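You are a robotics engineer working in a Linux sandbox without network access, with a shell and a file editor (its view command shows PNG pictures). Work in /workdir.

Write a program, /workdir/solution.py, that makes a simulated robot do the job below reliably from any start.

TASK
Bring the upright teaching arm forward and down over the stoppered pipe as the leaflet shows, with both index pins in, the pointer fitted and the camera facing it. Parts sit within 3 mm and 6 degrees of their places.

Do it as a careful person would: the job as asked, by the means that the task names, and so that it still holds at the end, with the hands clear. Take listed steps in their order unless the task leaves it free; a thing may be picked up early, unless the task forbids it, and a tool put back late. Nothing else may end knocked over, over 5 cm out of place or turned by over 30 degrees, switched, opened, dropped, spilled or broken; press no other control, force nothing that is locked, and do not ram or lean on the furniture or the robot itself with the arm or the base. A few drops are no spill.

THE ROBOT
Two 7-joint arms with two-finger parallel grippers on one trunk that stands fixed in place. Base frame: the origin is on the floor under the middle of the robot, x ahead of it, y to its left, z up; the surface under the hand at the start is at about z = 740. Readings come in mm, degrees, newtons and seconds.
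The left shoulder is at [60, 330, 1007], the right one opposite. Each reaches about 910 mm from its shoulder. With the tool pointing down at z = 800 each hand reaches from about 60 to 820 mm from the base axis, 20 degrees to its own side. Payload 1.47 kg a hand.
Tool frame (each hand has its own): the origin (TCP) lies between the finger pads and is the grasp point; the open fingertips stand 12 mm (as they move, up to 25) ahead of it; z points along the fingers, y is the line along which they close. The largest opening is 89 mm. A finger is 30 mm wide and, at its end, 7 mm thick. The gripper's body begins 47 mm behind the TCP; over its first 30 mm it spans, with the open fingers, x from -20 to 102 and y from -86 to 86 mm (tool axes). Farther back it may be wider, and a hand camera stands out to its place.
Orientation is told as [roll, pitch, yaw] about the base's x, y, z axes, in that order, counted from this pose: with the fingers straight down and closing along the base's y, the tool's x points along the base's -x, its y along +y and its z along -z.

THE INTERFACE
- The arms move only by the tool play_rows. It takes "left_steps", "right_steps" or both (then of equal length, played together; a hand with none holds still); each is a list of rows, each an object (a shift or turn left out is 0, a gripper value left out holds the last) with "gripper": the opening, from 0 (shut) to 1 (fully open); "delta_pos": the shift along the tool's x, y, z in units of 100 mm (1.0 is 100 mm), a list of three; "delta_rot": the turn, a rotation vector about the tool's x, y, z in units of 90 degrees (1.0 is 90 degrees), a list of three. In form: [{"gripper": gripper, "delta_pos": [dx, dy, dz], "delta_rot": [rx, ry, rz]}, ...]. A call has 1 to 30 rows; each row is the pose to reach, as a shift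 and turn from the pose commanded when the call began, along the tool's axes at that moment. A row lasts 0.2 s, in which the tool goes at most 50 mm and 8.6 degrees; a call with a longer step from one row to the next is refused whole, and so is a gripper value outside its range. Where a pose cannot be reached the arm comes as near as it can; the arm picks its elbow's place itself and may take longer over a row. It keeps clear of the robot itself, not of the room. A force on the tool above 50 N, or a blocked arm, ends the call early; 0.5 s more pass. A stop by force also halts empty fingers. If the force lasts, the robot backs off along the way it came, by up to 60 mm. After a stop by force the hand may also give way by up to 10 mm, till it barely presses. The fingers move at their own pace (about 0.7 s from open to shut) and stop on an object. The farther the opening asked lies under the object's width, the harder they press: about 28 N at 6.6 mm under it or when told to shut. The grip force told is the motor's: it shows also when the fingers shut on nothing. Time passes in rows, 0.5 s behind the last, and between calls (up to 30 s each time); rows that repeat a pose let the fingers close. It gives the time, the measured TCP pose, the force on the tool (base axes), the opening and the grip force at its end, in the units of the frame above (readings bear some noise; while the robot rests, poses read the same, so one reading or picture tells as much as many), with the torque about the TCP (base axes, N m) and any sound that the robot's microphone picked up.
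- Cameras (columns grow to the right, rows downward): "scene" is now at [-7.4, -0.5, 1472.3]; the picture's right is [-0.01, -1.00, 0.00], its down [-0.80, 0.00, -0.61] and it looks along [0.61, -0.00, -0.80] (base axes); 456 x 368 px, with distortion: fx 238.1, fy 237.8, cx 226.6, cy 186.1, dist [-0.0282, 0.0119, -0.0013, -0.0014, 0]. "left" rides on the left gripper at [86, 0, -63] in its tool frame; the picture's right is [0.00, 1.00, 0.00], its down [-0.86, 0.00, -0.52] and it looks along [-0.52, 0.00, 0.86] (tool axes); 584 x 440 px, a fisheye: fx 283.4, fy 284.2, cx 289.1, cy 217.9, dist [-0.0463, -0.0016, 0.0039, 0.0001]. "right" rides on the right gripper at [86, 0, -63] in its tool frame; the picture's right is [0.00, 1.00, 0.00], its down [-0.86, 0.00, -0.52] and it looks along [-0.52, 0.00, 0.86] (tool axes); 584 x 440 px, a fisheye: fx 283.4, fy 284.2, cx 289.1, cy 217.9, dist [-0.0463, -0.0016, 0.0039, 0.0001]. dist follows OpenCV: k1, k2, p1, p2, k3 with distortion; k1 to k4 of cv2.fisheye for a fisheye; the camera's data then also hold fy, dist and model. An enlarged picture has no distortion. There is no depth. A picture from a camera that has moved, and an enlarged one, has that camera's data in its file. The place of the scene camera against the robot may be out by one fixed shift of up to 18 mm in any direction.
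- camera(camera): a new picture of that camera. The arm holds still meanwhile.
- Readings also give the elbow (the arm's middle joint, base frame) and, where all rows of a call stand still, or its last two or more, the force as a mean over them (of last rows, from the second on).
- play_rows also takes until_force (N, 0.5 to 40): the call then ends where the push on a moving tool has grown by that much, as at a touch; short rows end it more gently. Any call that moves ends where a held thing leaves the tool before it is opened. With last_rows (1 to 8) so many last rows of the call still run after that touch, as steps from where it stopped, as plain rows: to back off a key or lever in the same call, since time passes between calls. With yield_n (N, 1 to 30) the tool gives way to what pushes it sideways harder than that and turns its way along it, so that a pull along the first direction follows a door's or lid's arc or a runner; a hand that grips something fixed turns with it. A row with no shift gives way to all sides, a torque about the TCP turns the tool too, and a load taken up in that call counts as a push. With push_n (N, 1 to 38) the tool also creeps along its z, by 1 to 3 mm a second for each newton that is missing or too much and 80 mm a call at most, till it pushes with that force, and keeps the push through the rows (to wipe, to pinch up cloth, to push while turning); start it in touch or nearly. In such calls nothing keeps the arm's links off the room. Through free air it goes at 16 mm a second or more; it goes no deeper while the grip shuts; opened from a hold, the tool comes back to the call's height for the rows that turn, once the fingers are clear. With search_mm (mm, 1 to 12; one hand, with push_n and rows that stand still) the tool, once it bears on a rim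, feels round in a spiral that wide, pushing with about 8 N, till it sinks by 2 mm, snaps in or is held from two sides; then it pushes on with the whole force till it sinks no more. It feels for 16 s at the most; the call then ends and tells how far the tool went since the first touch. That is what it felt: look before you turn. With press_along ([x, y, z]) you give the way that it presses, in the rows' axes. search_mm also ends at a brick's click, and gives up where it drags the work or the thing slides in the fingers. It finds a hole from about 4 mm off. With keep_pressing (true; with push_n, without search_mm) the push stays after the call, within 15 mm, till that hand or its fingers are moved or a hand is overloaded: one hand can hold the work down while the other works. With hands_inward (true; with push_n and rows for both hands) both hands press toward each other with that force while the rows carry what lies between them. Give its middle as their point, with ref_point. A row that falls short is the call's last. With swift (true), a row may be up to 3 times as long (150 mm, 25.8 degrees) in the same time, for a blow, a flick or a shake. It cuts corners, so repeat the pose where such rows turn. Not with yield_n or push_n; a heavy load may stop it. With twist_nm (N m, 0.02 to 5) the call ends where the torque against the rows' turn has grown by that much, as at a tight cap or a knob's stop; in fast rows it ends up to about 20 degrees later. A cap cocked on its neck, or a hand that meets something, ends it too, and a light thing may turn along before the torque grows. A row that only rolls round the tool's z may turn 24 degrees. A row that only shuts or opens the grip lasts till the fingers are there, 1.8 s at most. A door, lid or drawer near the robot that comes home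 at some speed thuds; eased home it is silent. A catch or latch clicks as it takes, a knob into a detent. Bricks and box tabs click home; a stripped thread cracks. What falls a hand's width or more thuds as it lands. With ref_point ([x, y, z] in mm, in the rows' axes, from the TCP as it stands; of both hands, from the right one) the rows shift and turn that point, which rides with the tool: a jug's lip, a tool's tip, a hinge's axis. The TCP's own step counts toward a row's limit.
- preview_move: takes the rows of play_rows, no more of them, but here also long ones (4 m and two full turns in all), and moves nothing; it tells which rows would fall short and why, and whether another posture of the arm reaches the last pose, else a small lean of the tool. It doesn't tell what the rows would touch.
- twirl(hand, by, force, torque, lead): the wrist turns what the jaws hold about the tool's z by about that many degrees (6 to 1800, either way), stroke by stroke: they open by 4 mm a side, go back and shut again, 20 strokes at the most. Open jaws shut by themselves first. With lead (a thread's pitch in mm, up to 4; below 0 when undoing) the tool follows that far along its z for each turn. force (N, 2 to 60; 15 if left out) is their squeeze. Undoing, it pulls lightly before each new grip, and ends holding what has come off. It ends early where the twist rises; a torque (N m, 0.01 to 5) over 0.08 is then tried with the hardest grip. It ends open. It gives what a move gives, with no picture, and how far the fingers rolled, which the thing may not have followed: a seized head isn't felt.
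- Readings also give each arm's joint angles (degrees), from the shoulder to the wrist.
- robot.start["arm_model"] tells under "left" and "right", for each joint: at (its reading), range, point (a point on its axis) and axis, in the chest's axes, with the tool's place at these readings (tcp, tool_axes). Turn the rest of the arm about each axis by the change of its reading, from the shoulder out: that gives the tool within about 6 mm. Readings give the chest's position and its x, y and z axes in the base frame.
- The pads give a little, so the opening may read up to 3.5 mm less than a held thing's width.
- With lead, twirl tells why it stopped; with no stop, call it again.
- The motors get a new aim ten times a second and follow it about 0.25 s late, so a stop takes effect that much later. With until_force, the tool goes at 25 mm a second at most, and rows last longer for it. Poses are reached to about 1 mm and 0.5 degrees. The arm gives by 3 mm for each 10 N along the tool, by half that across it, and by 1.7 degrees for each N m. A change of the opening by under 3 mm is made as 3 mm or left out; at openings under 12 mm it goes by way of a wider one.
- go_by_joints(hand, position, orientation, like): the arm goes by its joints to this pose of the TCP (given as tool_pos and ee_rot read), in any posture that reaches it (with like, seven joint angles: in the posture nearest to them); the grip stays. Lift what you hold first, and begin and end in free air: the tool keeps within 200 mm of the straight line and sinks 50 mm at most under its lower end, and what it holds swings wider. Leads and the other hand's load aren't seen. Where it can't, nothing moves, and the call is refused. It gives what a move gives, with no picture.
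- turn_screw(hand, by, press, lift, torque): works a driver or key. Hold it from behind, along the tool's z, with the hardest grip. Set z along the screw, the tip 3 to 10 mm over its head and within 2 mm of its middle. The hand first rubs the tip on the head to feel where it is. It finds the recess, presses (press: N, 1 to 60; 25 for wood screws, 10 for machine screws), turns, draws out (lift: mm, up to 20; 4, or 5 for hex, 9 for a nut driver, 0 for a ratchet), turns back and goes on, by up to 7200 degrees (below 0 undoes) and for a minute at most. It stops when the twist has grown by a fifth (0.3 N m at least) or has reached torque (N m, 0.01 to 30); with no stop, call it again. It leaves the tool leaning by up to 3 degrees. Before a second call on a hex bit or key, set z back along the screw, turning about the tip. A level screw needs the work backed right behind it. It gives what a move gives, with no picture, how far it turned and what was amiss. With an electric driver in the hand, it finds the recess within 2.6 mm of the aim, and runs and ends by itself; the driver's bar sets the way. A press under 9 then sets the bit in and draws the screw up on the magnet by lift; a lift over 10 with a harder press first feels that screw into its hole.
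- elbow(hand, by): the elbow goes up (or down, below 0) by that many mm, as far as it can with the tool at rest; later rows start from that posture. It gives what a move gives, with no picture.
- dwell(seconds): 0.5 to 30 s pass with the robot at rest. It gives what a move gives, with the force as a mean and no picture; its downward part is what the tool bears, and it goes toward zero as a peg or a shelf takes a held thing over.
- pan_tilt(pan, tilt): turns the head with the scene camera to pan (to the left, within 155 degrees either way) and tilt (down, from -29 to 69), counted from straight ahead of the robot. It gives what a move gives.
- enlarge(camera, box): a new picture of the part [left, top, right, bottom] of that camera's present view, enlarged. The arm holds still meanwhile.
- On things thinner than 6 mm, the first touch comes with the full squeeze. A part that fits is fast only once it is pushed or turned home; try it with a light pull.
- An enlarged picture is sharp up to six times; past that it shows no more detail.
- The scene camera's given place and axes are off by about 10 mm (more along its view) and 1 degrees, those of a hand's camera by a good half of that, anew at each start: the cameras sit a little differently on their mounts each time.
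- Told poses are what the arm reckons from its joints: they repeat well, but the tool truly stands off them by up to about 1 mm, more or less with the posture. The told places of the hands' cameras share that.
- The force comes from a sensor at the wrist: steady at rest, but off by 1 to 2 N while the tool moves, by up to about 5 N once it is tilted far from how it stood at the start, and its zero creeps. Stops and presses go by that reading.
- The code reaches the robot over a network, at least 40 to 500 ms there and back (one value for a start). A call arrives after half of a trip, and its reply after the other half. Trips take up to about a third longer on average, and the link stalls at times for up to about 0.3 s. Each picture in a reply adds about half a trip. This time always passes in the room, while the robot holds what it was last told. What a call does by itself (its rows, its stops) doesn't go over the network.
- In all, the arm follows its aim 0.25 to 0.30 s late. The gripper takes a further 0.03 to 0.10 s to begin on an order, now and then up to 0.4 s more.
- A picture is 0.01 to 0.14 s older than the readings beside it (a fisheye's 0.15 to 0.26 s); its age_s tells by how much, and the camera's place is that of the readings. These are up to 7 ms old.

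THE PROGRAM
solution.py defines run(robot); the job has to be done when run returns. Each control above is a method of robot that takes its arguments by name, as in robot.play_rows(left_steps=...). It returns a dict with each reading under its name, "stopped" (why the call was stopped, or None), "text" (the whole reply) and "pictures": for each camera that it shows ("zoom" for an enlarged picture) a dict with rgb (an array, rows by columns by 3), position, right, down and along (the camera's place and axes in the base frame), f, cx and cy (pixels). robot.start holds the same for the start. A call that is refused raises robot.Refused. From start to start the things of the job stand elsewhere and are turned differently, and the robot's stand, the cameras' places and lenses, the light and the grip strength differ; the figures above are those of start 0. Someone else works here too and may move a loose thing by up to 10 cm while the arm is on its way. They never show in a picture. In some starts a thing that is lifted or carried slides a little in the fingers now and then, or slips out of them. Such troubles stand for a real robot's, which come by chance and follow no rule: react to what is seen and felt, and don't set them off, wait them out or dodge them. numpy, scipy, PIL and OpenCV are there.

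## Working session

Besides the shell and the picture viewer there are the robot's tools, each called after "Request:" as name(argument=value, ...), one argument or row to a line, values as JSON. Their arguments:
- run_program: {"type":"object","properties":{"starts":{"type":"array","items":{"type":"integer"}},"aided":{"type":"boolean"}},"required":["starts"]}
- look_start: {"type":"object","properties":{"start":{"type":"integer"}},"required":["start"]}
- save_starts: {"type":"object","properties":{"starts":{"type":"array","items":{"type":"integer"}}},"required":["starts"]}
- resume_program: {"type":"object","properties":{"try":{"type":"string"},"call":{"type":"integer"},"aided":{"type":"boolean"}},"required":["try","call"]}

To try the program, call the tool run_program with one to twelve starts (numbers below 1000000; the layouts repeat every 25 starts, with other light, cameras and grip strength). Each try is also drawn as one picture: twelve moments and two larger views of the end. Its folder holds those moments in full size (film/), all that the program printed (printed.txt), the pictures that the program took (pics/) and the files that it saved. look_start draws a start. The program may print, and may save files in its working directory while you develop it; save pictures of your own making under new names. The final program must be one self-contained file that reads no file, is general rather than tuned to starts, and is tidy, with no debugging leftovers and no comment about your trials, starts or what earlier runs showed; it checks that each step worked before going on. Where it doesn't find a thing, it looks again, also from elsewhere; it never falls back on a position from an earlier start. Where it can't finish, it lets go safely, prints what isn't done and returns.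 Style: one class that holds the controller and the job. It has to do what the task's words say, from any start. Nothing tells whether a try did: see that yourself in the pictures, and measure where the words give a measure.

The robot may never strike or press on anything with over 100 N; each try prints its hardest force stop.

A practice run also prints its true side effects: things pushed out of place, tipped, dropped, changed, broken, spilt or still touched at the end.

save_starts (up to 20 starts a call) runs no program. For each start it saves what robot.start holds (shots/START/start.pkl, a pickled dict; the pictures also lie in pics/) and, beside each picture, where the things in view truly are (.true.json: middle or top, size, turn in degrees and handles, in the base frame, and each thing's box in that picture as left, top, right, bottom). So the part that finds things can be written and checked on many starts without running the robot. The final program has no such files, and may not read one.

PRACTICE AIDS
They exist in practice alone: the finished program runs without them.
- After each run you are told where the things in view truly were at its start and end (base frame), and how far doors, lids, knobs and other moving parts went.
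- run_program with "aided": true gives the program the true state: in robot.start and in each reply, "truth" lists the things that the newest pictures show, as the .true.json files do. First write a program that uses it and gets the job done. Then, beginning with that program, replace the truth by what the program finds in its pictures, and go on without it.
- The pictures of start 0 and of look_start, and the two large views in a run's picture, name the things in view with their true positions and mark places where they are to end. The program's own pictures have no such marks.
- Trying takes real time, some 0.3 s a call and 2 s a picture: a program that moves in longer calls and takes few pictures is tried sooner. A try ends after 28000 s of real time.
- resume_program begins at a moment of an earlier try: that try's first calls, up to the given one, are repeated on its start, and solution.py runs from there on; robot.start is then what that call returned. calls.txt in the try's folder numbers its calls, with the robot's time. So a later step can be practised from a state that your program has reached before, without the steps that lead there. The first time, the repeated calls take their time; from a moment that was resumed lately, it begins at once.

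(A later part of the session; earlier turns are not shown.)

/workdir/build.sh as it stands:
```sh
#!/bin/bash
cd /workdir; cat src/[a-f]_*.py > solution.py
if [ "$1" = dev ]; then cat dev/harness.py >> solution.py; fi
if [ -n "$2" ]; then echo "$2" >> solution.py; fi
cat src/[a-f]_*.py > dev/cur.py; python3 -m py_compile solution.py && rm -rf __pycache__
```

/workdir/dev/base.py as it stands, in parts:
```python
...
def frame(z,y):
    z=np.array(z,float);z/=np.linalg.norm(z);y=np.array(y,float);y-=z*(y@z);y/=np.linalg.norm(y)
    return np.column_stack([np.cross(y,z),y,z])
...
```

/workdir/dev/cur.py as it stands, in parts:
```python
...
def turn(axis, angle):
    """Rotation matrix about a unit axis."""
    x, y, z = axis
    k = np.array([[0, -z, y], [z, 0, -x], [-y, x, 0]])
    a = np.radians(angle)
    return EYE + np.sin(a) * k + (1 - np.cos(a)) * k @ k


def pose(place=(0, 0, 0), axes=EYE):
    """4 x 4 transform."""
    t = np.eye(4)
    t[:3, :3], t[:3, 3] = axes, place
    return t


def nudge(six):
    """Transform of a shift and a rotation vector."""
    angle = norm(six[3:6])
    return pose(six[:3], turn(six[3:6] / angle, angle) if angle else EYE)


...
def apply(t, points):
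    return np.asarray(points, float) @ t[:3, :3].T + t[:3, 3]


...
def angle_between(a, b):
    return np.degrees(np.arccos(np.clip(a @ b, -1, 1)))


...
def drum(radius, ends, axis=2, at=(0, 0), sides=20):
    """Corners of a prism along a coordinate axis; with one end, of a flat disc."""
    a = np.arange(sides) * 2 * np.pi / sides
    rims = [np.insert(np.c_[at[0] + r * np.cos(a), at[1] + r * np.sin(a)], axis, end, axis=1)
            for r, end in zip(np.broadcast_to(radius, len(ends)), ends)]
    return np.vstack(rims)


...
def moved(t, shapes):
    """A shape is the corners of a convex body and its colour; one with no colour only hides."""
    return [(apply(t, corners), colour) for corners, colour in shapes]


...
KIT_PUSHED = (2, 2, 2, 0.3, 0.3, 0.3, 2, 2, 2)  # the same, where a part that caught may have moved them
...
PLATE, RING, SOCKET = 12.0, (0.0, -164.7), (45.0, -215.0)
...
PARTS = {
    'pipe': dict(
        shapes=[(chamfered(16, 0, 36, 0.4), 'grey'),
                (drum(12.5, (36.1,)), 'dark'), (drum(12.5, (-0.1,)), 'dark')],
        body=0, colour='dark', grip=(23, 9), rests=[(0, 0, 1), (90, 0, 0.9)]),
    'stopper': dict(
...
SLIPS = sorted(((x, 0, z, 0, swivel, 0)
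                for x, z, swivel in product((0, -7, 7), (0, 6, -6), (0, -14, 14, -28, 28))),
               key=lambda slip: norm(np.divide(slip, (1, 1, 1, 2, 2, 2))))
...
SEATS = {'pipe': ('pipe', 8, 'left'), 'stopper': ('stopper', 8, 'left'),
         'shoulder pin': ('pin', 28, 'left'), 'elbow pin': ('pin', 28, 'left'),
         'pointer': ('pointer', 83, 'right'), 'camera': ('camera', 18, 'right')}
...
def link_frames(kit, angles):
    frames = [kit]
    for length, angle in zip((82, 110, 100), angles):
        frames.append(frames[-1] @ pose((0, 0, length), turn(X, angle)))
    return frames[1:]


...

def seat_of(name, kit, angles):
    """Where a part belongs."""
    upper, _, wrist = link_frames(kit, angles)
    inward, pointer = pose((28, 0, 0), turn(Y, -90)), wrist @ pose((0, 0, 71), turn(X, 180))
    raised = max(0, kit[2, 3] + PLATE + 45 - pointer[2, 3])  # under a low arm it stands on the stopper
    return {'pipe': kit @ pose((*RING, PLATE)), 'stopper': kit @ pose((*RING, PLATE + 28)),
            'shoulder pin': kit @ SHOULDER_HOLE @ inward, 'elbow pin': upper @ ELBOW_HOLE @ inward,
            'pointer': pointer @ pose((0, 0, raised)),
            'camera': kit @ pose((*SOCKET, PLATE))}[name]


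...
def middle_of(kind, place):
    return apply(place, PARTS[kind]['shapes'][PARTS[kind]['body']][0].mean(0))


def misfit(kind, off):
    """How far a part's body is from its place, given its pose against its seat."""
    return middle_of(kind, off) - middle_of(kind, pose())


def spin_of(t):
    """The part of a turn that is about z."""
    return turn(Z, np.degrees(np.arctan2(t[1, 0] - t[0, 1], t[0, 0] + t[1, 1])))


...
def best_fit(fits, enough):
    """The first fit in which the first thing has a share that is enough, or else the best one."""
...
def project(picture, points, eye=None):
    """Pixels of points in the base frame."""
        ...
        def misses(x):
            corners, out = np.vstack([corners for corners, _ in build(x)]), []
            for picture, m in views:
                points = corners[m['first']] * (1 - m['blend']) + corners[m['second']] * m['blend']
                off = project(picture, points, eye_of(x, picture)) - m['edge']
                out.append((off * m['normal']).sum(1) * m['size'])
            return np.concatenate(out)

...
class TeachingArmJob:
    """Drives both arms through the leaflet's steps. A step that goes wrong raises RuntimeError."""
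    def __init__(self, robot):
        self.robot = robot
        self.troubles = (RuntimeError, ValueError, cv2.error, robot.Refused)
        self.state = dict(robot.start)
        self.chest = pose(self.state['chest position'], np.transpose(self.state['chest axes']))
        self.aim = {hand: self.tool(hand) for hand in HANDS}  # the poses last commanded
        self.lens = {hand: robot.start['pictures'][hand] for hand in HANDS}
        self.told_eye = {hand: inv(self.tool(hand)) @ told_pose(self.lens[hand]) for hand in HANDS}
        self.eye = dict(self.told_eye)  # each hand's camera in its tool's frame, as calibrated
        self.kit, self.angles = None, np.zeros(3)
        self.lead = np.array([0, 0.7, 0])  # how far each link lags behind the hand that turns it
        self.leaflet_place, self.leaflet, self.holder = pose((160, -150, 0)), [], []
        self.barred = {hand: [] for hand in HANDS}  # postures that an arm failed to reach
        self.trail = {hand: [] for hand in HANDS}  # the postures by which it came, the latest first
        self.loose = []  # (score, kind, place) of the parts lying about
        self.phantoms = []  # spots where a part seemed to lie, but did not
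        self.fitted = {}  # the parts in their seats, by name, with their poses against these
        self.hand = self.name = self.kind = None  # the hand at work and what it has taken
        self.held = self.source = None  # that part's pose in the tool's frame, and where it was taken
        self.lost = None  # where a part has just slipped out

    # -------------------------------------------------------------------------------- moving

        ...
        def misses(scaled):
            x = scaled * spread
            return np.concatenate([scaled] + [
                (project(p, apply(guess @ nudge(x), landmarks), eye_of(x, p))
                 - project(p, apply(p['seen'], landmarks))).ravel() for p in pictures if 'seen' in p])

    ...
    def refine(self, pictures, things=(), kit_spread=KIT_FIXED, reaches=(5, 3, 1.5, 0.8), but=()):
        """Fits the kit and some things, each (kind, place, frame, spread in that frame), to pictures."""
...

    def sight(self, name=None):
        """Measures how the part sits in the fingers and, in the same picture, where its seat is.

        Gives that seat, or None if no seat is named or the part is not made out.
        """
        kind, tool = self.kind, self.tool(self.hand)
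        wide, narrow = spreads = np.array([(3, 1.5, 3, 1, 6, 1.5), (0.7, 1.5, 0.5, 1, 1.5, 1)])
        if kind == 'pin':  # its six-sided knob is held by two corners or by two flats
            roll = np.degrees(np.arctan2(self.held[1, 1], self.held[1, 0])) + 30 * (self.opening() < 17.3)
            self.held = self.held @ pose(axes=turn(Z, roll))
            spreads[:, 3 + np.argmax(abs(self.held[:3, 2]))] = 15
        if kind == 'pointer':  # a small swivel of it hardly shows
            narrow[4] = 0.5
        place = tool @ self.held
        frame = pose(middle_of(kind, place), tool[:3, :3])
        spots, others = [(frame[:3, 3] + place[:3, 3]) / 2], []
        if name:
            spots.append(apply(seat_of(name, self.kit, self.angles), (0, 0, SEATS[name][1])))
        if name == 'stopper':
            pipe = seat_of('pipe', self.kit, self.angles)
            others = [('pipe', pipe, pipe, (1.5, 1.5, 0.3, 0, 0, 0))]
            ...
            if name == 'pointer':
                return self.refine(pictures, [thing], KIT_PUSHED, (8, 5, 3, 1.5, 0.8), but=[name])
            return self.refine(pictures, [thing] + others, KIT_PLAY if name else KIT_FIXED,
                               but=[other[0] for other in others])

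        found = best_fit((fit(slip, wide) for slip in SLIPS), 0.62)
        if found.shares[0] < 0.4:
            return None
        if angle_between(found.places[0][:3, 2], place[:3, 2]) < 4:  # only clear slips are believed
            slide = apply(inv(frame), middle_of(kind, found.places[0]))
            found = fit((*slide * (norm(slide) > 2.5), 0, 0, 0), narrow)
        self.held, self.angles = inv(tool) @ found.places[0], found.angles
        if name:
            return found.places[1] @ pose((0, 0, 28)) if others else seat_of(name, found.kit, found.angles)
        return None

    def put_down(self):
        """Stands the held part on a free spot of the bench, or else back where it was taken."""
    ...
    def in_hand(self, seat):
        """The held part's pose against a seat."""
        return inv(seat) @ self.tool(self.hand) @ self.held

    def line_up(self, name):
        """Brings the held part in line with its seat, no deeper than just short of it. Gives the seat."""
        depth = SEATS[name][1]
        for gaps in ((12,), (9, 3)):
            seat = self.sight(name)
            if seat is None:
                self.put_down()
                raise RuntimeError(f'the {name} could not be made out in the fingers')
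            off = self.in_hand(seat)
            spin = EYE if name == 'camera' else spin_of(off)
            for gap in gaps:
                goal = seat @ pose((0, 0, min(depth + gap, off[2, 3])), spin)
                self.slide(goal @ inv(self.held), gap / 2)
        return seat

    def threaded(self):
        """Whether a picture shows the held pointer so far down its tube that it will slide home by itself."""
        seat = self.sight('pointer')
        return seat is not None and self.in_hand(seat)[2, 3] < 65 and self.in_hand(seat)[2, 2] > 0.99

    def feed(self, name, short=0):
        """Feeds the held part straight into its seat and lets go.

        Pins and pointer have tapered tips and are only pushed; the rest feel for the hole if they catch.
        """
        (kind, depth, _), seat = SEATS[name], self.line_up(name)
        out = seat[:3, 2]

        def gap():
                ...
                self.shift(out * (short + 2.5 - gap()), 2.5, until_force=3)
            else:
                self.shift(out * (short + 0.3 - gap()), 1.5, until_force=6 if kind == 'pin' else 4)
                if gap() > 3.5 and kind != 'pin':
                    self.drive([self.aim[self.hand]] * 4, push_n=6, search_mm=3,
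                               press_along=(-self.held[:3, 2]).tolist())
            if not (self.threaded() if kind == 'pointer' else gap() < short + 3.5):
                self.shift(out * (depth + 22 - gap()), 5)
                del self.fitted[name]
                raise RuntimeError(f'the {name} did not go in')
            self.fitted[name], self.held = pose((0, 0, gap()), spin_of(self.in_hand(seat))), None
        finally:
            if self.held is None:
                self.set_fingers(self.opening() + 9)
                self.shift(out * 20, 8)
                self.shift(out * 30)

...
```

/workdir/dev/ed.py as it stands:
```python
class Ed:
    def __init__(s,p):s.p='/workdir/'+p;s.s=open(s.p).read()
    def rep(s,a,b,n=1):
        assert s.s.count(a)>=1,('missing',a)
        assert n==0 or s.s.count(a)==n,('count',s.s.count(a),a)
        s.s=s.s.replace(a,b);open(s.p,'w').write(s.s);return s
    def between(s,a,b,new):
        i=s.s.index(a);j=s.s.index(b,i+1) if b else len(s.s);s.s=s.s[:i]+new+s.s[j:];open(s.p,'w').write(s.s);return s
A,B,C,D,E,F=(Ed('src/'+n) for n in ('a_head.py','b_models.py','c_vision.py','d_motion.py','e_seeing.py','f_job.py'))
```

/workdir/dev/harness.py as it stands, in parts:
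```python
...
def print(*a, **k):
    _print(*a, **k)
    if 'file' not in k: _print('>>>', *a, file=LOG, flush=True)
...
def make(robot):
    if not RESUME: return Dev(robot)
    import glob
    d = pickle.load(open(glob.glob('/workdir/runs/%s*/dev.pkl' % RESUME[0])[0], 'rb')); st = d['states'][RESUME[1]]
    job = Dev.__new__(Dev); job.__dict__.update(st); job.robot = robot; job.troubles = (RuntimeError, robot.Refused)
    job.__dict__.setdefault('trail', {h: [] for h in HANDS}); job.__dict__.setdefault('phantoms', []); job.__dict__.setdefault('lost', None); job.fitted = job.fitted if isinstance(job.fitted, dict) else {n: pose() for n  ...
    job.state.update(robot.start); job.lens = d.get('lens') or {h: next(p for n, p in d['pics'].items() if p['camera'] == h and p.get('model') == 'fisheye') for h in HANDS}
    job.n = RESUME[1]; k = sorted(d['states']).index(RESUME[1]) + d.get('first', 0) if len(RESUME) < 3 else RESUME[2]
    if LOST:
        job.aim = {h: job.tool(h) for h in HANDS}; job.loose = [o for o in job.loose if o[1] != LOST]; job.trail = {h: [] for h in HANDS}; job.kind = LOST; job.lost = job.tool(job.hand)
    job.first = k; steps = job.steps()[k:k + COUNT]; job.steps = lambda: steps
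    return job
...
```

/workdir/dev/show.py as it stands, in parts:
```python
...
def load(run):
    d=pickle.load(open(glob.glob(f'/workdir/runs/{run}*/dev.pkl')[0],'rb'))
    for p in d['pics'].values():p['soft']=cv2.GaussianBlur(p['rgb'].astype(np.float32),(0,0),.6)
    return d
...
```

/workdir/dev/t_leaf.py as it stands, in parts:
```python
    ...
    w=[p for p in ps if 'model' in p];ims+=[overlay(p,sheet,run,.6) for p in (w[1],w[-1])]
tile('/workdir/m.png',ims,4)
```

```bash
cd /workdir && export OMP_NUM_THREADS=1 && cat > dev/ptr_eval.py <<'X'
import sys, pickle, glob
sys.path.insert(0,'/workdir/dev')
from cur import *
import cur
np.set_printoptions(precision=1, suppress=True, linewidth=200, sign=' ')
data=pickle.load(open('/workdir/dev/ptr.pkl','rb'))
def job_of(e):
    j=TeachingArmJob.__new__(TeachingArmJob); f=e['fit']; j.kit,j.angles,j.fitted=f['kit'],f['angles'],{k:v for k,v in f['fitted'].items() if k!='pointer'}
    p=dict(e['pic']); p['soft']=cv2.GaussianBlur(p['rgb'].astype(np.float32),(0,0),0.6); return j,p
def line(e,found):
    pl=found.places[0]; t=e['truth']; mid=apply(pl,(0,0,52.5)); ptr=pl[:2,2]*57.3
    return mid-t['centre'], ptr, t['tilt']
if __name__=='__main__':
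    for e in data:
        j,p=job_of(e); kind,place,frame,spread=e['fit']['things'][0]
        best=best_fit((j.refine([p],[(kind,frame@nudge(np.array(s))@inv(frame)@place,frame,(3,1.5,3,1,6,1.5))],KIT_PUSHED,(8,5,3,1.5,.8),but=['pointer']) for s in SLIPS),0.62)
        d,ptr,tilt=line(e,best)
        print(e['run'],e['n'],'err',d,'ptr',ptr,'|%.1f| true %d'%(norm(ptr),tilt),'prior',place[:2,2]*57.3,'sh %.2f'%best.shares[0],'kit',best.kit[:3,3][[0,2]]-(623,740))
X
python3 dev/ptr_eval.py
```

```text
033_start152 449 err [ 2.5 17.4 -5.3] ptr [ -4.  -15.1] |15.6| true 1 prior [-0.3 -0.9] sh 0.66 kit [-1.5  0.6]
033_start152 451 err [  0.9  13.4 -10. ] ptr [ 1.   2.2] |2.4| true 15 prior [-0.1 -1.3] sh 0.64 kit [-1.6  0.4]
033_start153 302 err [ 1.1  2.2 -0.4] ptr [ 1.9  5.3] |5.7| true 8 prior [ 0.1  0.5] sh 0.85 kit [-0.1 -0. ]
033_start153 304 err [ 0.2 -0.6 -0.1] ptr [ 0.6  2.3] |2.4| true 2 prior [ 0.1  0.2] sh 0.88 kit [ 0.3  0.3]
034_start179 286 err [-0.3  0.8  0.7] ptr [-1.2  1.1] |1.7| true 1 prior [ 0.   0.3] sh 0.84 kit [ 0.1  0. ]
034_start179 288 err [-1.1  0.4 -0.4] ptr [ 0.5  0.5] |0.6| true 1 prior [-0.4  0.6] sh 0.84 kit [ 0.6 -0.1]
034_start179 295 err [-1.   0.5  0.7] ptr [ 1.9  1.1] |2.2| true 2 prior [-0.   0.9] sh 0.89 kit [ 0.1 -0.4]
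034_start179 297 err [-1.5 -0.2  0.5] ptr [ 2.3 -2.8] |3.6| true 4 prior [-0.1 -2.9] sh 0.91 kit [ 0.3 -0.2]
034_start180 281 err [ 0.2 -1.3 -1. ] ptr [ 1.5  1.1] |1.9| true 2 prior [ 0.1  0.7] sh 0.84 kit [ 0.8  0.5]
034_start180 283 err [ 0.7 -0.8 -0.8] ptr [ 1.1  0.6] |1.2| true 1 prior [-0.1  0.5] sh 0.85 kit [ 1.1  0.6]
034_start181 247 err [-0.2  0.2 -0.9] ptr [ 1.2  0.6] |1.4| true 1 prior [ 0.   0.4] sh 0.84 kit [ 0.1  0.2]
034_start181 249 err [ 0.1 -0.1 -1.3] ptr [ 1.1  0.6] |1.3| true 1 prior [ 0.   0.7] sh 0.85 kit [-0.  -0.1]
034_start182 238 err [-0.8  0.7 -0.8] ptr [ 1.3  0.3] |1.3| true 1 prior [ 0.1  0. ] sh 0.82 kit [ 0.5 -0.3]
034_start182 240 err [-0.5 -0.4 -1. ] ptr [ 0.8  0.4] |0.9| true 1 prior [-0.3  0.2] sh 0.81 kit [ 0.5 -0.3]
034_start183 255 err [-1.   0.5 -0.7] ptr [ 1.8  0.2] |1.8| true 2 prior [ 0.1  0.2] sh 0.82 kit [-0.  -0.6]
034_start183 257 err [-0.3  0.6 -1.3] ptr [ 0.4  0.4] |0.6| true 1 prior [-0.1  0.2] sh 0.88 kit [-0.  -0.7]
034_start184 319 err [-0.8 -0.   0.4] ptr [-0.6  0.9] |1.1| true 1 prior [ 0.1  0.9] sh 0.90 kit [-0.7  0.3]
034_start184 321 err [-0.2  0.  -1.1] ptr [ 0.6  1. ] |1.2| true 1 prior [ 0.2  0.9] sh 0.87 kit [-0.7  0.4]
035_start179 286 err [-1.5  0.   1.7] ptr [ 1.1  0.7] |1.3| true 1 prior [ 0.1  0.3] sh 0.83 kit [ 0.1 -0.3]
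035_start179 288 err [-1.   0.1  0.5] ptr [ 1.4  0.6] |1.5| true 1 prior [ 0.   0.8] sh 0.88 kit [ 0.2 -0.5]
037_start179 350 err [ 0.2  0.5 -1.1] ptr [ 1.1  0.5] |1.2| true 1 prior [ 0.1  0.6] sh 0.90 kit [-0.1  0.3]
037_start179 352 err [ 0.6  0.5 -1.6] ptr [ 1.3  0.5] |1.4| true 1 prior [ 0.2  0.7] sh 0.85 kit [ 0.2  0.3]
041_start200 327 err [ 0.2  0.5 -0.3] ptr [ 2.2  0.6] |2.3| true 2 prior [ 0.1  0.1] sh 0.89 kit [ 0.7  0.8]
041_start200 329 err [-0.1 -0.3 -1. ] ptr [ 2.2  0.1] |2.2| true 2 prior [ 0.1  0.3] sh 0.89 kit [ 0.3  0.5]
041_start201 246 err [-0.1 -0.1 -1.2] ptr [ 2.1  0.7] |2.2| true 2 prior [ 0.1  0.3] sh 0.89 kit [ 0.5 -0. ]
041_start201 248 err [-0.1 -0.1 -0.8] ptr [ 2.2  0.7] |2.3| true 2 prior [ 0.   0.4] sh 0.92 kit [ 0.2 -0.2]
041_start202 260 err [-0.4 -0.1 -0.6] ptr [ 1.8  0.3] |1.8| true 1 prior [ 0.   0.4] sh 0.86 kit [ 0.2  0.8]
041_start202 262 err [-0.5  0.  -0.3] ptr [ 1.9  0.3] |1.9| true 1 prior [ 0.   0.4] sh 0.91 kit [-0.   0.7]
041_start203 262 err [ 2.5  0.7  1.2] ptr [-4.5 -1.1] |4.7| true 1 prior [-0.2  0.4] sh 0.87 kit [ 0.1  1.7]
041_start203 264 err [ 0.   0.1  0.6] ptr [ 5.6  1.8] |5.9| true 5 prior [ 0.   0.3] sh 0.91 kit [ 0.2  1.5]
041_start204 335 err [-1.3 -0.8 -0.2] ptr [ 2.1  0.1] |2.1| true 2 prior [ 0.3 -0.1] sh 0.88 kit [ 0.1  0.1]
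041_start204 337 err [-1.1 -0.4 -0.6] ptr [ 2.3  0.1] |2.3| true 2 prior [ 0.2  0.2] sh 0.90 kit [ 0.1  0.2]
041_start205 262 err [ 0.5 -0.9 -0.3] ptr [ 2.   0.5] |2.0| true 2 prior [ 0.   0.6] sh 0.80 kit [ 1.6  0.3]
041_start205 264 err [ 1.  -0.7 -1.6] ptr [ 2.   0.4] |2.1| true 2 prior [-0.   0.6] sh 0.87 kit [ 1.7  0.1]
042_start206 247 err [-0.1 -0.3  0.4] ptr [ 1.9  0.6] |1.9| true 2 prior [ 0.   0.6] sh 0.90 kit [ 0.5  1. ]
042_start206 249 err [ 0.3 -1.  -0.4] ptr [ 2.  0.] |2.0| true 1 prior [-0.   0.2] sh 0.84 kit [ 0.6  0.9]
042_start208 245 err [-0.1 -0.9 -0.7] ptr [ 2.2  0.3] |2.2| true 2 prior [-0.   0.5] sh 0.88 kit [-0.2  0.4]
042_start208 247 err [ 0.3 -0.8 -0.5] ptr [ 2.2  0.2] |2.2| true 2 prior [-0.1  0.5] sh 0.87 kit [-0.1  0.6]
042_start209 264 err [-1.5 -0.8 -0.1] ptr [ 1.8  0.5] |1.8| true 2 prior [ 0.1  0.1] sh 0.89 kit [ 0.2 -0.4]
042_start209 266 err [-0.1  0.1 -0.9] ptr [ 1.6  0.6] |1.7| true 1 prior [-0.3  0.3] sh 0.93 kit [ 0.1 -0.3]
042_start210 276 err [-0.8 -0.5 -1.5] ptr [ 1.8  0.9] |2.0| true 1 prior [ 0.1  0.8] sh 0.84 kit [-0.3 -0.8]
042_start210 278 err [-0.  -0.4 -1.7] ptr [ 1.8  0.9] |2.0| true 1 prior [ 0.1  0.8] sh 0.82 kit [-0.2 -0.6]
042_start211 286 err [-0.8  0.5 -0.9] ptr [ 2.1 -0. ] |2.1| true 2 prior [ 0.2 -0. ] sh 0.84 kit [ 0.3 -0.7]
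042_start211 288 err [ 0.1  0.4 -1.8] ptr [ 1.3  0.6] |1.4| true 1 prior [-0.3  0.7] sh 0.82 kit [ 0.4 -0.9]
042_start225 250 err [ 0.8 -0.6  1.6] ptr [-3.9  0.5] |3.9| true 1 prior [-0.   0.5] sh 0.83 kit [-0.5  0. ]
042_start225 252 err [-1.7 -0.7  0.9] ptr [ 0.9  0.1] |0.9| true 1 prior [-0.   0.1] sh 0.88 kit [-0.5  0.1]
043_start226 247 err [ 0.3 -1.1 -0.2] ptr [ 1.9  0.9] |2.1| true 2 prior [ 0.1  0.6] sh 0.81 kit [ 1.1 -0. ]
043_start226 249 err [ 1.1 -1.  -0.7] ptr [ 1.5  0.3] |1.5| true 1 prior [-0.2  0.4] sh 0.84 kit [ 1.4  0.2]
043_start227 262 err [ 1.  -0.  -2.4] ptr [ 2.2 -0. ] |2.2| true 1 prior [ 0.1 -0. ] sh 0.89 kit [ 0.7 -1. ]
043_start227 264 err [ 1.2  0.2 -3.3] ptr [ 2.1 -0.1] |2.1| true 1 prior [ 0.1 -0. ] sh 0.89 kit [ 0.6 -1.1]
043_start228 330 err [-0.5  0.7 -1.9] ptr [ 1.7  0.2] |1.8| true 1 prior [-0.1 -0.6] sh 0.93 kit [ 0.  -0.8]
043_start228 332 err [-0.2  0.8 -1.3] ptr [ 1.8  0.1] |1.8| true 1 prior [-0.1 -0.3] sh 0.94 kit [ 0.3 -0.6]
043_start229 276 err [-0.9 -0.5 -0.2] ptr [ 1.6  2. ] |2.5| true 3 prior [-0.1  1.9] sh 0.85 kit [ 0.6 -0. ]
043_start229 278 err [-0.1 -0.7 -1.2] ptr [ 2.  2.] |2.8| true 3 prior [-0.1  2. ] sh 0.91 kit [ 0.8 -0.2]
043_start230 256 err [ 0.1  0.6 -0.8] ptr [-0.9  2.4] |2.6| true 3 prior [-0.2  0.8] sh 0.86 kit [ 0.2  0.7]
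043_start230 258 err [-0.   0.5 -0.9] ptr [-0.   0.8] |0.8| true 1 prior [-0.1  0.7] sh 0.81 kit [-0.   0.5]
043_start231 257 err [-0.2  0.8 -2.1] ptr [ 2.5  1.1] |2.7| true 2 prior [ 0.1  0.6] sh 0.82 kit [-0.5 -0.6]
043_start231 259 err [-0.2  0.4 -3.5] ptr [ 2.8  0.4] |2.9| true 2 prior [ 0.2  0.6] sh 0.85 kit [-0.6 -0.9]
043_start231 267 err [-0.   0.9 -3.2] ptr [ 2.8 -5.2] |6.0| true 6 prior [ 0.2 -5.1] sh 0.87 kit [-0.7 -0.8]
043_start232 359 err [-0.5 -0.2 -0.8] ptr [ 1.9 -0.3] |2.0| true 2 prior [-0.  -0.2] sh 0.79 kit [ 0.7 -0.3]
043_start232 361 err [-0.2 -0.3 -1.9] ptr [ 2.1 -0.3] |2.1| true 2 prior [ 0.  -0.1] sh 0.84 kit [ 0.6 -0.6]
043_start233 336 err [-0.2 -0.2 -1.1] ptr [ 2.4  0.9] |2.5| true 2 prior [ 0.2  1.2] sh 0.88 kit [ 0.4  0.4]
043_start233 338 err [ 0.3 -0.3 -1.3] ptr [ 2.4  0.9] |2.5| true 2 prior [ 0.3  0.8] sh 0.94 kit [ 0.8  0.5]
```

```bash
cd /workdir && export OMP_NUM_THREADS=1 && cat > dev/ptr_eval2.py <<'X'
exec(open('/workdir/dev/ptr_eval.py').read().split("if __name__")[0])
V={'old':((0.7,1.5,0.5,1,0.5,1),(8,5,3,1.5,.8),0),'a':((0.7,1.5,0.5,1,1.5,1),(8,5,3,1.5,.8),0),'b':((1.5,1.5,1.5,1,3,1),(8,5,3,1.5,.8),0),'c':((1.5,1.5,1.5,1,3,1),(4,3,1.5,.8),0),'d':((0.7,1.5,1.5,1,3,1),(5,3,1.5,.8),0)}
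res={k:[] for k in ['wide',*V]}
for e in data:
    if e['run']<'034': continue
    j,p=job_of(e); kind,place,frame,spread=e['fit']['things'][0]
    def fit(s,spread,re=(8,5,3,1.5,.8)): return j.refine([p],[(kind,frame@nudge(np.array(s))@inv(frame)@place,frame,spread)],KIT_PUSHED,re,but=['pointer'])
    wide=best_fit((fit(s,(3,1.5,3,1,6,1.5)) for s in SLIPS),0.62)
    slide=apply(inv(frame),middle_of(kind,wide.places[0])); outs={'wide':wide}
    for k,(sp,re,_) in V.items(): outs[k]=fit((*slide*(norm(slide)>2.5),0,0,0),sp,re)
    t=e['truth']; ty=wide.places[0][1,2]*57.3; tx=np.sqrt(max(t['tilt']**2-ty**2,0.3)); tip=t['centre'][0]-52.5*np.radians(tx)-623
    row=''
    for k,f in outs.items():
        mouth=apply(link_frames(f.kit,f.angles)[2],(0,0,-12)); err=f.places[0][0,3]-mouth[0]-tip; res[k].append(err); row+=' %s %4.1f/%4.1f'%(k,err,f.places[0][0,2]*57.3)
    if max(abs(res[k][-1]) for k in res if k!='old')>2: print(e['run'],e['n'],'tx %.1f'%tx,'slide',slide,row)
for k,v in res.items(): v=np.array(v); print(k,'mean %.2f sd %.2f max %.1f'%(v.mean(),v.std(),abs(v).max()),(abs(v)>2.5).sum())
X
python3 dev/ptr_eval2.py
```

```text
034_start179 295 tx 1.7 slide [-1.4 -0.2  1.3]  wide -1.2/ 1.9 old  0.9/-0.1 a  2.1/-0.9 b  2.6/-0.9 c  2.8/-1.0 d  3.0/-1.4
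034_start179 297 tx 2.9 slide [-1.7 -0.3  1.7]  wide -1.2/ 2.3 old  1.7/-0.2 a  2.6/-0.8 b -1.3/ 2.1 c -1.3/ 2.1 d -1.5/ 1.9
034_start181 249 tx 0.8 slide [-1.2 -0.1  1. ]  wide -0.1/ 1.1 old  0.8/-0.0 a  1.3/-0.3 b  4.0/-1.9 c  4.0/-1.9 d  2.4/-1.0
034_start182 240 tx 0.9 slide [-1.   0.2  1. ]  wide -0.6/ 0.8 old  0.4/-0.3 a  1.0/-0.7 b -0.8/ 0.7 c  3.1/-1.9 d  1.2/-0.8
034_start183 255 tx 2.0 slide [ 0.1  0.3  0.1]  wide -0.5/ 1.8 old  2.1/ 0.2 a  1.7/ 0.4 b -0.5/ 1.8 c  3.1/-0.5 d -0.5/ 1.8
041_start200 329 tx 2.0 slide [-0.8 -0.1  1. ]  wide -0.3/ 2.2 old  2.4/ 0.1 a  2.4/ 0.1 b -0.4/ 2.1 c -0.4/ 2.1 d -0.5/ 2.0
041_start201 246 tx 1.9 slide [-0.9  0.3  1.4]  wide -0.5/ 2.1 old  1.7/ 0.0 a  2.3/-0.3 b  3.9/-1.1 c  3.8/-1.0 d  3.8/-1.1
041_start201 248 tx 1.9 slide [-1.3  0.2  1.4]  wide -0.3/ 2.2 old  2.0/ 0.0 a  3.1/-0.6 b -0.4/ 1.9 c -0.4/ 1.9 d -0.7/ 1.8
041_start203 262 tx 0.5 slide [ 0.6 -0.4  3.5]  wide  6.8/-4.5 old -0.2/-0.1 a  2.3/-1.6 b  4.5/-2.8 c  3.7/-2.3 d  5.7/-3.7
041_start203 264 tx 4.7 slide [-1.2  0.   0.9]  wide -1.3/ 5.6 old  6.7/ 0.1 a  6.8/ 0.0 b -1.4/ 5.4 c  6.3/ 0.5 d  6.7/ 0.1
041_start204 335 tx 2.0 slide [ 0.2 -0.1  0.1]  wide -1.1/ 2.1 old  2.0/ 0.2 a  2.4/-0.1 b -1.0/ 2.1 c  2.4/-0.2 d -1.0/ 2.1
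041_start204 337 tx 2.0 slide [-0.9 -0.1  1. ]  wide -1.0/ 2.3 old  1.9/ 0.1 a  2.3/-0.2 b -0.9/ 2.2 c -0.9/ 2.2 d -1.1/ 2.1
041_start205 262 tx 1.9 slide [-0.3 -0.6  0.6]  wide -0.7/ 2.0 old  2.1/-0.0 a  2.4/-0.2 b -0.7/ 1.8 c -0.8/ 1.9 d -0.7/ 1.8
042_start206 247 tx 1.9 slide [-0.6 -0.1  1.1]  wide -0.6/ 1.9 old  1.6/-0.0 a  2.3/-0.4 b -0.6/ 1.7 c -0.6/ 1.7 d -0.6/ 1.6
042_start208 245 tx 2.0 slide [-1.1  0.1  1.2]  wide  0.1/ 2.2 old  2.8/-0.1 a  3.2/-0.3 b  0.0/ 2.0 c  5.2/-1.4 d -0.0/ 1.8
042_start208 247 tx 2.0 slide [-1.2 -0.2  1.2]  wide  0.3/ 2.2 old  3.1/-0.1 a  2.5/ 0.2 b  0.2/ 2.1 c  0.1/ 2.1 d -0.1/ 1.9
042_start210 278 tx 0.5 slide [-1.   0.1  1.1]  wide -0.9/ 1.8 old  1.0/ 0.1 a -1.3/ 1.4 b -1.2/ 1.7 c  3.2/-1.1 d  0.2/ 0.6
042_start211 288 tx 0.8 slide [-1.3 -0.2  1.4]  wide -0.3/ 1.3 old  1.1/-0.4 a -0.0/ 0.3 b -0.2/ 0.6 c  2.3/-0.9 d  1.9/-0.8
042_start225 250 tx 0.9 slide [ 2.9 -0.1 12.3]  wide  5.5/-3.9 old -0.3/-0.2 a  1.0/-0.9 b -1.0/ 0.5 c -1.0/ 0.5 d  3.6/-2.4
042_start225 252 tx 1.0 slide [-1.1 -0.   1.3]  wide -1.2/ 0.9 old -0.5/-0.1 a  0.3/-0.6 b -1.3/ 0.8 c -1.3/ 0.8 d  2.1/-1.7
043_start227 262 tx 1.0 slide [-1.2 -0.1  1.6]  wide -0.3/ 2.2 old  1.8/ 0.1 a  2.4/-0.4 b -0.3/ 1.6 c -0.6/ 1.8 d -0.7/ 1.8
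043_start227 264 tx 1.0 slide [-1.4 -0.1  1.5]  wide -0.0/ 2.1 old  1.8/ 0.1 a  1.9/ 0.1 b  0.7/ 1.0 c  0.5/ 1.1 d  2.8/-0.5
043_start229 276 tx 2.2 slide [ 0.6 -0.1 -0.5]  wide -0.5/ 1.6 old  2.6/-0.1 a  2.3/ 0.1 b -0.5/ 1.7 c -0.4/ 1.6 d -0.3/ 1.7
043_start229 278 tx 2.2 slide [-0.7 -0.   0.9]  wide -0.2/ 2.0 old  2.5/-0.2 a  2.7/-0.3 b -0.4/ 1.8 c -0.4/ 1.8 d -0.4/ 1.7
043_start230 256 tx 1.8 slide [-0.7  0.5  1.1]  wide  2.7/-0.9 old  1.9/-0.9 a  2.3/-1.1 b  2.5/-1.0 c  2.5/-1.0 d  2.5/-1.1
043_start231 257 tx 1.7 slide [-1.6  0.7  1.9]  wide -0.1/ 2.5 old  3.7/ 0.2 a  3.0/ 0.6 b  0.1/ 2.5 c  0.1/ 2.5 d  0.1/ 2.5
043_start231 267 tx 2.9 slide [-0.7 -0.1  0.6]  wide  1.2/ 2.8 old  4.7/ 0.3 a  4.3/ 0.5 b  1.1/ 2.6 c  3.7/ 0.9 d  1.1/ 2.5
wide mean -0.23 sd 1.42 max 6.8 3
old mean 1.52 sd 1.27 max 6.7 9
a mean 1.12 sd 1.60 max 6.8 7
b mean -0.30 sd 1.30 max 4.5 5
c mean 0.39 sd 1.88 max 6.3 11
d mean 0.18 sd 1.77 max 6.7 7
```

```bash
cd /workdir && export OMP_NUM_THREADS=1 && cat > dev/ptr_view.py <<'X'
exec(open('/workdir/dev/ptr_eval.py').read().split("if __name__")[0])
want=[('043_start231',257),('041_start201',246),('042_start208',245),('041_start203',262),('042_start225',250),('043_start230',256),('034_start181',249),('041_start201',248)]
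tiles=[]
for e in data:
    if (e['run'],e['n']) not in want: continue
    j,p=job_of(e); kind,place,frame,spread=e['fit']['things'][0]
    wide=best_fit((j.refine([p],[(kind,frame@nudge(np.array(s))@inv(frame)@place,frame,(3,1.5,3,1,6,1.5))],KIT_PUSHED,(8,5,3,1.5,.8),but=['pointer']) for s in SLIPS),0.62)
    pl=wide.places[0]; c=project(p,apply(pl,(0,0,6)))[0]; S=4; R=42
    M=np.array([[S,0,(R-c[0])*S],[0,S,(R-c[1])*S]]); im=cv2.warpAffine(p['rgb'],M,(2*R*S,2*R*S),flags=cv2.INTER_CUBIC); im=(255*(im/255.)**0.6).astype(np.uint8)
    for q in project(p,apply(pl,drum(3.9,(6,),sides=14))): cv2.circle(im,tuple((M@[*q,1]).round().astype(int)),1,(255,255,0),-1)
    q=project(p,pl[:3,3])[0]; cv2.circle(im,tuple((M@[*q,1]).round().astype(int)),2,(255,0,0),-1)
    cv2.putText(im,'%s %d %.1f/%d'%(e['run'][9:],e['n'],pl[0,2]*57.3,e['truth']['tilt']),(3,14),0,.5,(255,255,255)); tiles.append(im)
cv2.imwrite('/workdir/m.png',np.vstack([np.hstack(tiles[:4]),np.hstack(tiles[4:])])[...,::-1])
X
python3 dev/ptr_view.py
```

```text
(no output)
```

View /workdir/m.png

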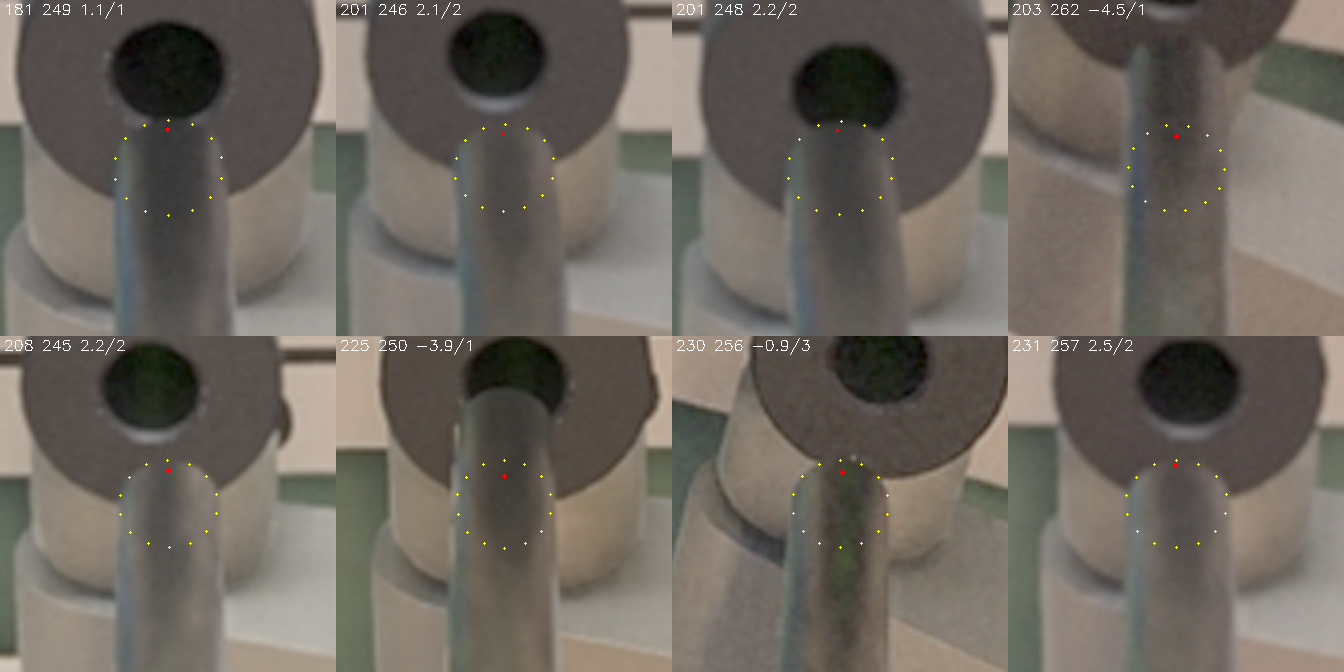

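```bash
cd /workdir && export OMP_NUM_THREADS=1 && cat > dev/ptr_eval3.py <<'X'
exec(open('/workdir/dev/ptr_eval.py').read().split("if __name__")[0])
import cur
orig=cur.fit_outlines; last={}
def spy(*a,**k):
    r=orig(*a,**k); last['h']=r[1][:2].copy(); last['m']=r[2][:2].copy(); return r
cur.fit_outlines=spy
out=[]
for e in data:
    if e['run']<'034': continue
    j,p=job_of(e); kind,place,frame,spread=e['fit']['things'][0]
    def fit(s,spread,re=(8,5,3,1.5,.8)):
        f=j.refine([p],[(kind,frame@nudge(np.array(s))@inv(frame)@place,frame,spread)],KIT_PUSHED,re,but=['pointer']); return f
    wide=best_fit((fit(s,(3,1.5,3,1,6,1.5)) for s in SLIPS),0.62)
    slide=apply(inv(frame),middle_of(kind,wide.places[0]))
    t=e['truth']; ty=wide.places[0][1,2]*57.3; tx=np.sqrt(max(t['tilt']**2-ty**2,0.3)); tip=t['centre'][0]-52.5*np.radians(tx)-623
    rows=[]
    for sw in (0,-2,2,-4,4):
        f=fit((*slide,0,sw,0),(1.5,1.5,1.5,1,3,1),(3,1.5,.8))
        mouth=apply(link_frames(f.kit,f.angles)[2],(0,0,-12)); rows.append((f.places[0][0,3]-mouth[0]-tip,f.shares[0],last['h'][0],last['m'][0]))
    rows=np.array(rows); out.append(rows)
    a=rows[rows[:,1].argmax(),0]; b=rows[(2*rows[:,2]-rows[:,3]).argmax(),0]
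    if max(abs(a),abs(b))>1.8: print(e['run'],e['n'],' '.join('%.1f:%.2f:%d/%d'%tuple(r) for r in rows))
pickle.dump(out,open('/tmp/ptr3.pkl','wb'))
for name,sc in (('share',lambda r:r[:,1]),('hits',lambda r:r[:,2]),('2h-m',lambda r:2*r[:,2]-r[:,3]),('h/m',lambda r:r[:,2]/(r[:,3]+5))):
    v=np.array([r[sc(r).argmax(),0] for r in out]); print(name,'mean %.2f sd %.2f max %.1f'%(v.mean(),v.std(),abs(v).max()),(abs(v)>2.5).sum())
X
python3 dev/ptr_eval3.py
```

```text
034_start179 288 -0.8:0.84:40/49 2.4:0.83:35/45 -0.8:0.85:41/49 4.9:0.86:39/45 -0.6:0.83:38/47
034_start180 283 -0.4:0.85:48/55 3.7:0.89:48/51 -0.4:0.85:48/55 6.6:0.89:46/49 -1.3:0.82:46/55
034_start181 247 -0.6:0.85:44/52 3.4:0.82:38/47 -0.6:0.85:44/52 4.9:0.85:38/45 -3.7:0.77:39/54
034_start181 249 2.3:0.86:45/52 4.2:0.90:48/51 -0.1:0.86:47/54 4.2:0.90:48/51 -0.3:0.85:47/55
034_start182 238 -1.3:0.82:42/51 3.7:0.87:41/46 -1.2:0.82:42/51 3.8:0.85:40/46 -4.2:0.71:35/53
034_start182 240 1.3:0.87:47/52 4.1:0.89:47/49 -0.6:0.82:44/53 5.4:0.88:45/48 -0.6:0.82:44/53
034_start183 255 1.5:0.86:43/49 3.2:0.86:43/48 -0.6:0.82:43/52 7.5:0.84:39/45 -4.2:0.72:36/54
037_start179 352 -0.2:0.86:64/72 5.0:0.88:64/70 -0.3:0.85:64/73 5.9:0.84:61/69 -0.4:0.85:65/74
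041_start203 262 3.7:0.86:46/50 5.9:0.86:44/48 2.6:0.84:45/51 6.4:0.88:44/47 2.2:0.81:43/51
042_start208 245 3.0:0.88:44/49 5.7:0.88:42/46 0.2:0.88:46/51 7.3:0.85:38/44 -2.7:0.79:41/53
042_start208 247 0.4:0.87:48/54 5.1:0.88:45/50 0.3:0.87:48/54 7.1:0.86:42/48 0.3:0.87:48/54
042_start210 276 -1.6:0.83:46/54 4.6:0.83:42/48 -1.7:0.83:46/54 4.7:0.87:45/48 -5.3:0.73:42/57
042_start210 278 1.8:0.78:45/54 3.2:0.82:48/54 -0.9:0.82:50/57 7.4:0.82:46/51 -1.0:0.82:50/57
043_start226 247 -0.2:0.81:42/52 3.4:0.86:43/49 -0.3:0.81:42/52 6.6:0.85:41/46 -2.7:0.80:43/54
043_start226 249 -0.3:0.82:47/55 3.8:0.91:50/52 -0.3:0.82:47/55 7.0:0.89:46/49 -0.3:0.84:47/55
043_start229 276 -0.5:0.84:43/48 3.7:0.83:40/45 -0.7:0.84:43/48 6.0:0.87:40/43 -0.8:0.84:43/48
043_start230 256 2.8:0.86:42/47 2.8:0.86:41/46 0.5:0.83:41/49 6.0:0.82:37/44 -2.0:0.77:37/50
043_start230 258 0.8:0.80:41/50 2.6:0.80:38/49 -0.5:0.80:41/51 5.7:0.86:40/46 0.8:0.80:41/50
043_start231 257 3.3:0.84:46/53 6.6:0.86:46/50 0.1:0.83:48/56 8.5:0.87:47/50 0.1:0.83:48/56
043_start231 259 3.6:0.88:54/58 5.0:0.88:52/56 -0.1:0.85:53/60 8.1:0.88:51/55 -0.1:0.85:53/60
043_start232 359 1.6:0.78:37/49 5.1:0.86:44/48 -0.8:0.78:38/51 7.5:0.82:39/45 -2.6:0.79:41/54
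043_start232 361 2.8:0.80:41/53 4.7:0.81:40/51 -0.1:0.84:46/55 6.6:0.91:47/49 1.3:0.81:43/54
share mean 1.45 sd 2.80 max 8.5 22
hits mean 0.01 sd 1.92 max 6.6 10
2h-m mean 0.84 sd 2.42 max 8.5 16
h/m mean 1.67 sd 2.96 max 8.5 23
```

```bash
cd /workdir && export OMP_NUM_THREADS=1 && python3 - <<'X'
exec(open('dev/ed.py').read())
B.rep("""def seat_of(name, kit, angles):
    \"\"\"Where a part belongs.\"\"\"
    upper, _, wrist = link_frames(kit, angles)
    inward, pointer = pose((28, 0, 0), turn(Y, -90)), wrist @ pose((0, 0, 71), turn(X, 180))
    raised = max(0, kit[2, 3] + PLATE + 45 - pointer[2, 3])  # under a low arm it stands on the stopper
""", """def propped(kit, angles):
    \"\"\"How far the stopper keeps the pointer from going home under an arm that is too low.\"\"\"
    return max(0, kit[2, 3] + PLATE + 45 - apply(link_frames(kit, angles)[2], 71 * Z)[2])


def seat_of(name, kit, angles):
    \"\"\"Where a part belongs.\"\"\"
    upper, _, wrist = link_frames(kit, angles)
    inward = pose((28, 0, 0), turn(Y, -90))
""")
B.rep("""            'pointer': pointer @ pose((0, 0, raised)),
""", """            'pointer': wrist @ pose((0, 0, 71 - propped(kit, angles)), turn(X, 180)),
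""")
D.rep("""        self.lost = None  # where a part has just slipped out
""", """        self.lost = None  # where a part has just slipped out
        self.misses = Counter()  # how often each part did not go in
""")
F.rep("""    def sight(self, name=None):
        \"\"\"Measures how the part sits in the fingers and, in the same picture, where its seat is.

        Gives that seat, or None if no seat is named or the part is not made out.
""", """    def sight(self, name=None, fine=False):
        \"\"\"Measures how the part sits in the fingers and, in the same picture, where its seat is.

        Only clear slips are believed, unless the look is a fine one.
        Gives that seat, or None if no seat is named or the part is not made out.
""")
F.rep("""        if angle_between(found.places[0][:3, 2], place[:3, 2]) < 4:  # only clear slips are believed
""", """        if not fine and angle_between(found.places[0][:3, 2], place[:3, 2]) < 4:
""")
F.rep("""        if kind == 'pointer':  # a small swivel of it hardly shows
""", """        if kind == 'pointer':  # its tip, which tells of a swivel, shows well only over the tube's mouth
""")
F.between("""    def line_up(self, name):""", """    def feed(self, name""", '''    def line_up(self, name):
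        """Brings the held part in line with its seat, no deeper than just short of it. Gives the seat."""
        depth, aside = SEATS[name][1], 0
        if name == 'pointer':  # after a miss it is tried nearer and farther, which the camera tells worst
            depth, aside = depth - propped(self.kit, self.angles), (0, 2.8, -2.8)[self.misses[name] % 3]
        for last, gaps in ((False, (12,)), (True, (9, 3))):
            seat = self.sight(name, last and name == 'pointer')
            if seat is None:
                self.put_down()
                raise RuntimeError(f'the {name} could not be made out in the fingers')
            off = self.in_hand(seat)
            spin = EYE if name == 'camera' else spin_of(off)
            for gap in gaps:
                goal = seat @ pose((0, 0, min(depth + gap, off[2, 3])), spin)
                self.slide(goal @ inv(self.held) @ pose(X * aside * last), gap / 2)
        return seat

    def threaded(self):
        """Whether a picture shows the held pointer so far down its tube that it will slide home by itself."""
        seat = self.sight('pointer')
        if seat is None:
            return False
        off = self.in_hand(seat)
        return off[2, 3] + propped(self.kit, self.angles) < 65 and off[2, 2] > 0.99

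''')
F.rep("""                del self.fitted[name]
                raise RuntimeError(f'the {name} did not go in')
""", """                del self.fitted[name]
                self.misses[name] += 1
                raise RuntimeError(f'the {name} did not go in')
""")
h=Ed('dev/harness.py'); h.rep("job.__dict__.setdefault('lost', None);","job.__dict__.setdefault('lost', None); job.__dict__.setdefault('misses', Counter());")
X
./build.sh; cat > dev/pin_view.py <<'X'
import sys, pickle, glob
sys.path.insert(0,'/workdir/dev')
from cur import *
np.set_printoptions(precision=1, suppress=True, linewidth=200, sign=' ')
run=sys.argv[1]; d=pickle.load(open(glob.glob('/workdir/runs/%s*/dev.pkl'%run)[0],'rb')); tiles=[]
for n in map(int,sys.argv[2:]):
    fs=[f for f in d['fits'] if f['pics']==[n]]; p=d['pics'][n]
    for f in fs[:3]:
        kit,ang,pl,sh=f['out']; off=inv(seat_of('elbow pin',kit,ang))@pl[0]
        print(n,'misfit',misfit('pin',off),'tilt',off[:2,2]*57.3,'roll %.0f'%np.degrees(np.arctan2(off[1,0],off[0,0])),'share',sh*100,'ang',ang)
    for f in fs[:2]:
        pl=f['out'][2][0]; c=project(p,middle_of('pin',pl))[0]; S=1.6; R=105
        M=np.array([[S,0,(R-c[0])*S],[0,S,(R-c[1])*S]]); im=cv2.warpAffine(p['rgb'],M,(int(2*R*S),)*2,flags=cv2.INTER_CUBIC)
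        for corners,_ in moved(pl,PARTS['pin']['shapes'])[1:]:
            q=(project(p,corners)@M[:,:2].T+M[:,2]).astype(np.float32); cv2.polylines(im,[(cv2.convexHull(q)*8).astype(np.int32)],True,(0,255,255),1,cv2.LINE_AA,3)
        cv2.putText(im,'%d %.2f'%(n,f['out'][3][0]),(3,14),0,.5,(255,255,255)); tiles.append(im)
while len(tiles)%4: tiles.append(tiles[0]*0)
cv2.imwrite('/workdir/m.png',np.vstack([np.hstack(tiles[i:i+4]) for i in range(0,len(tiles),4)])[...,::-1])
X
python3 dev/pin_view.py 043_start233 270 273 288 297
```

```text
270 misfit [ 0.4 -0.3  1.1] tilt [-0.2 -0.8] roll -157 share [ 68.8  89.6  84.3  58.3   0. ] ang [ 39.5  71.   69.9]
270 misfit [ 0.4 -0.3  1.1] tilt [-0.2 -0.8] roll -157 share [ 68.8  89.6  84.3  58.3   0. ] ang [ 39.5  71.   69.9]
270 misfit [ 0.6  0.8  3.2] tilt [ 0.2  1.6] roll -158 share [ 75.   89.6  84.3  58.3   0. ] ang [ 39.5  71.   69.9]
273 misfit [ 0.9  0.7  3.3] tilt [-0.6  1.7] roll -157 share [ 60.   89.6  86.   54.5   0. ] ang [ 39.5  71.2  69.9]
273 misfit [ 0.4 -0.3  1.2] tilt [-0.5 -0.6] roll -156 share [ 62.1  89.6  86.3  54.5   0. ] ang [ 39.5  71.2  69.9]
273 misfit [ 0.7  0.6  3.1] tilt [ 0.1  1.4] roll -157 share [ 60.   89.6  86.3  54.5   0. ] ang [ 39.5  71.2  69.9]
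288 misfit [ 0.4 -0.3  1.2] tilt [-0.2 -0.8] roll -156 share [ 62.5  89.8  81.1  61.5   0. ] ang [ 39.5  71.3  69.9]
288 misfit [ 0.4 -0.3  1.2] tilt [-0.2 -0.8] roll -156 share [ 62.5  89.8  81.1  61.5   0. ] ang [ 39.5  71.3  69.9]
288 misfit [ 0.7  0.6  3. ] tilt [ 0.4  1.3] roll -159 share [ 71.9  89.8  78.8  61.5   0. ] ang [ 39.5  71.3  69.9]
297 misfit [ 0.5 -0.3  1.1] tilt [-0.2 -0.7] roll -155 share [ 64.5  89.6  86.3  58.3   0. ] ang [ 39.6  71.4  69.9]
297 misfit [ 0.5 -0.3  1.1] tilt [-0.2 -0.7] roll -155 share [ 64.5  89.6  86.3  58.3   0. ] ang [ 39.6  71.4  69.9]
297 misfit [ 0.7  0.6  3. ] tilt [ 0.3  1.3] roll -156 share [ 59.4  89.6  86.3  58.3   0. ] ang [ 39.6  71.4  69.9]
```

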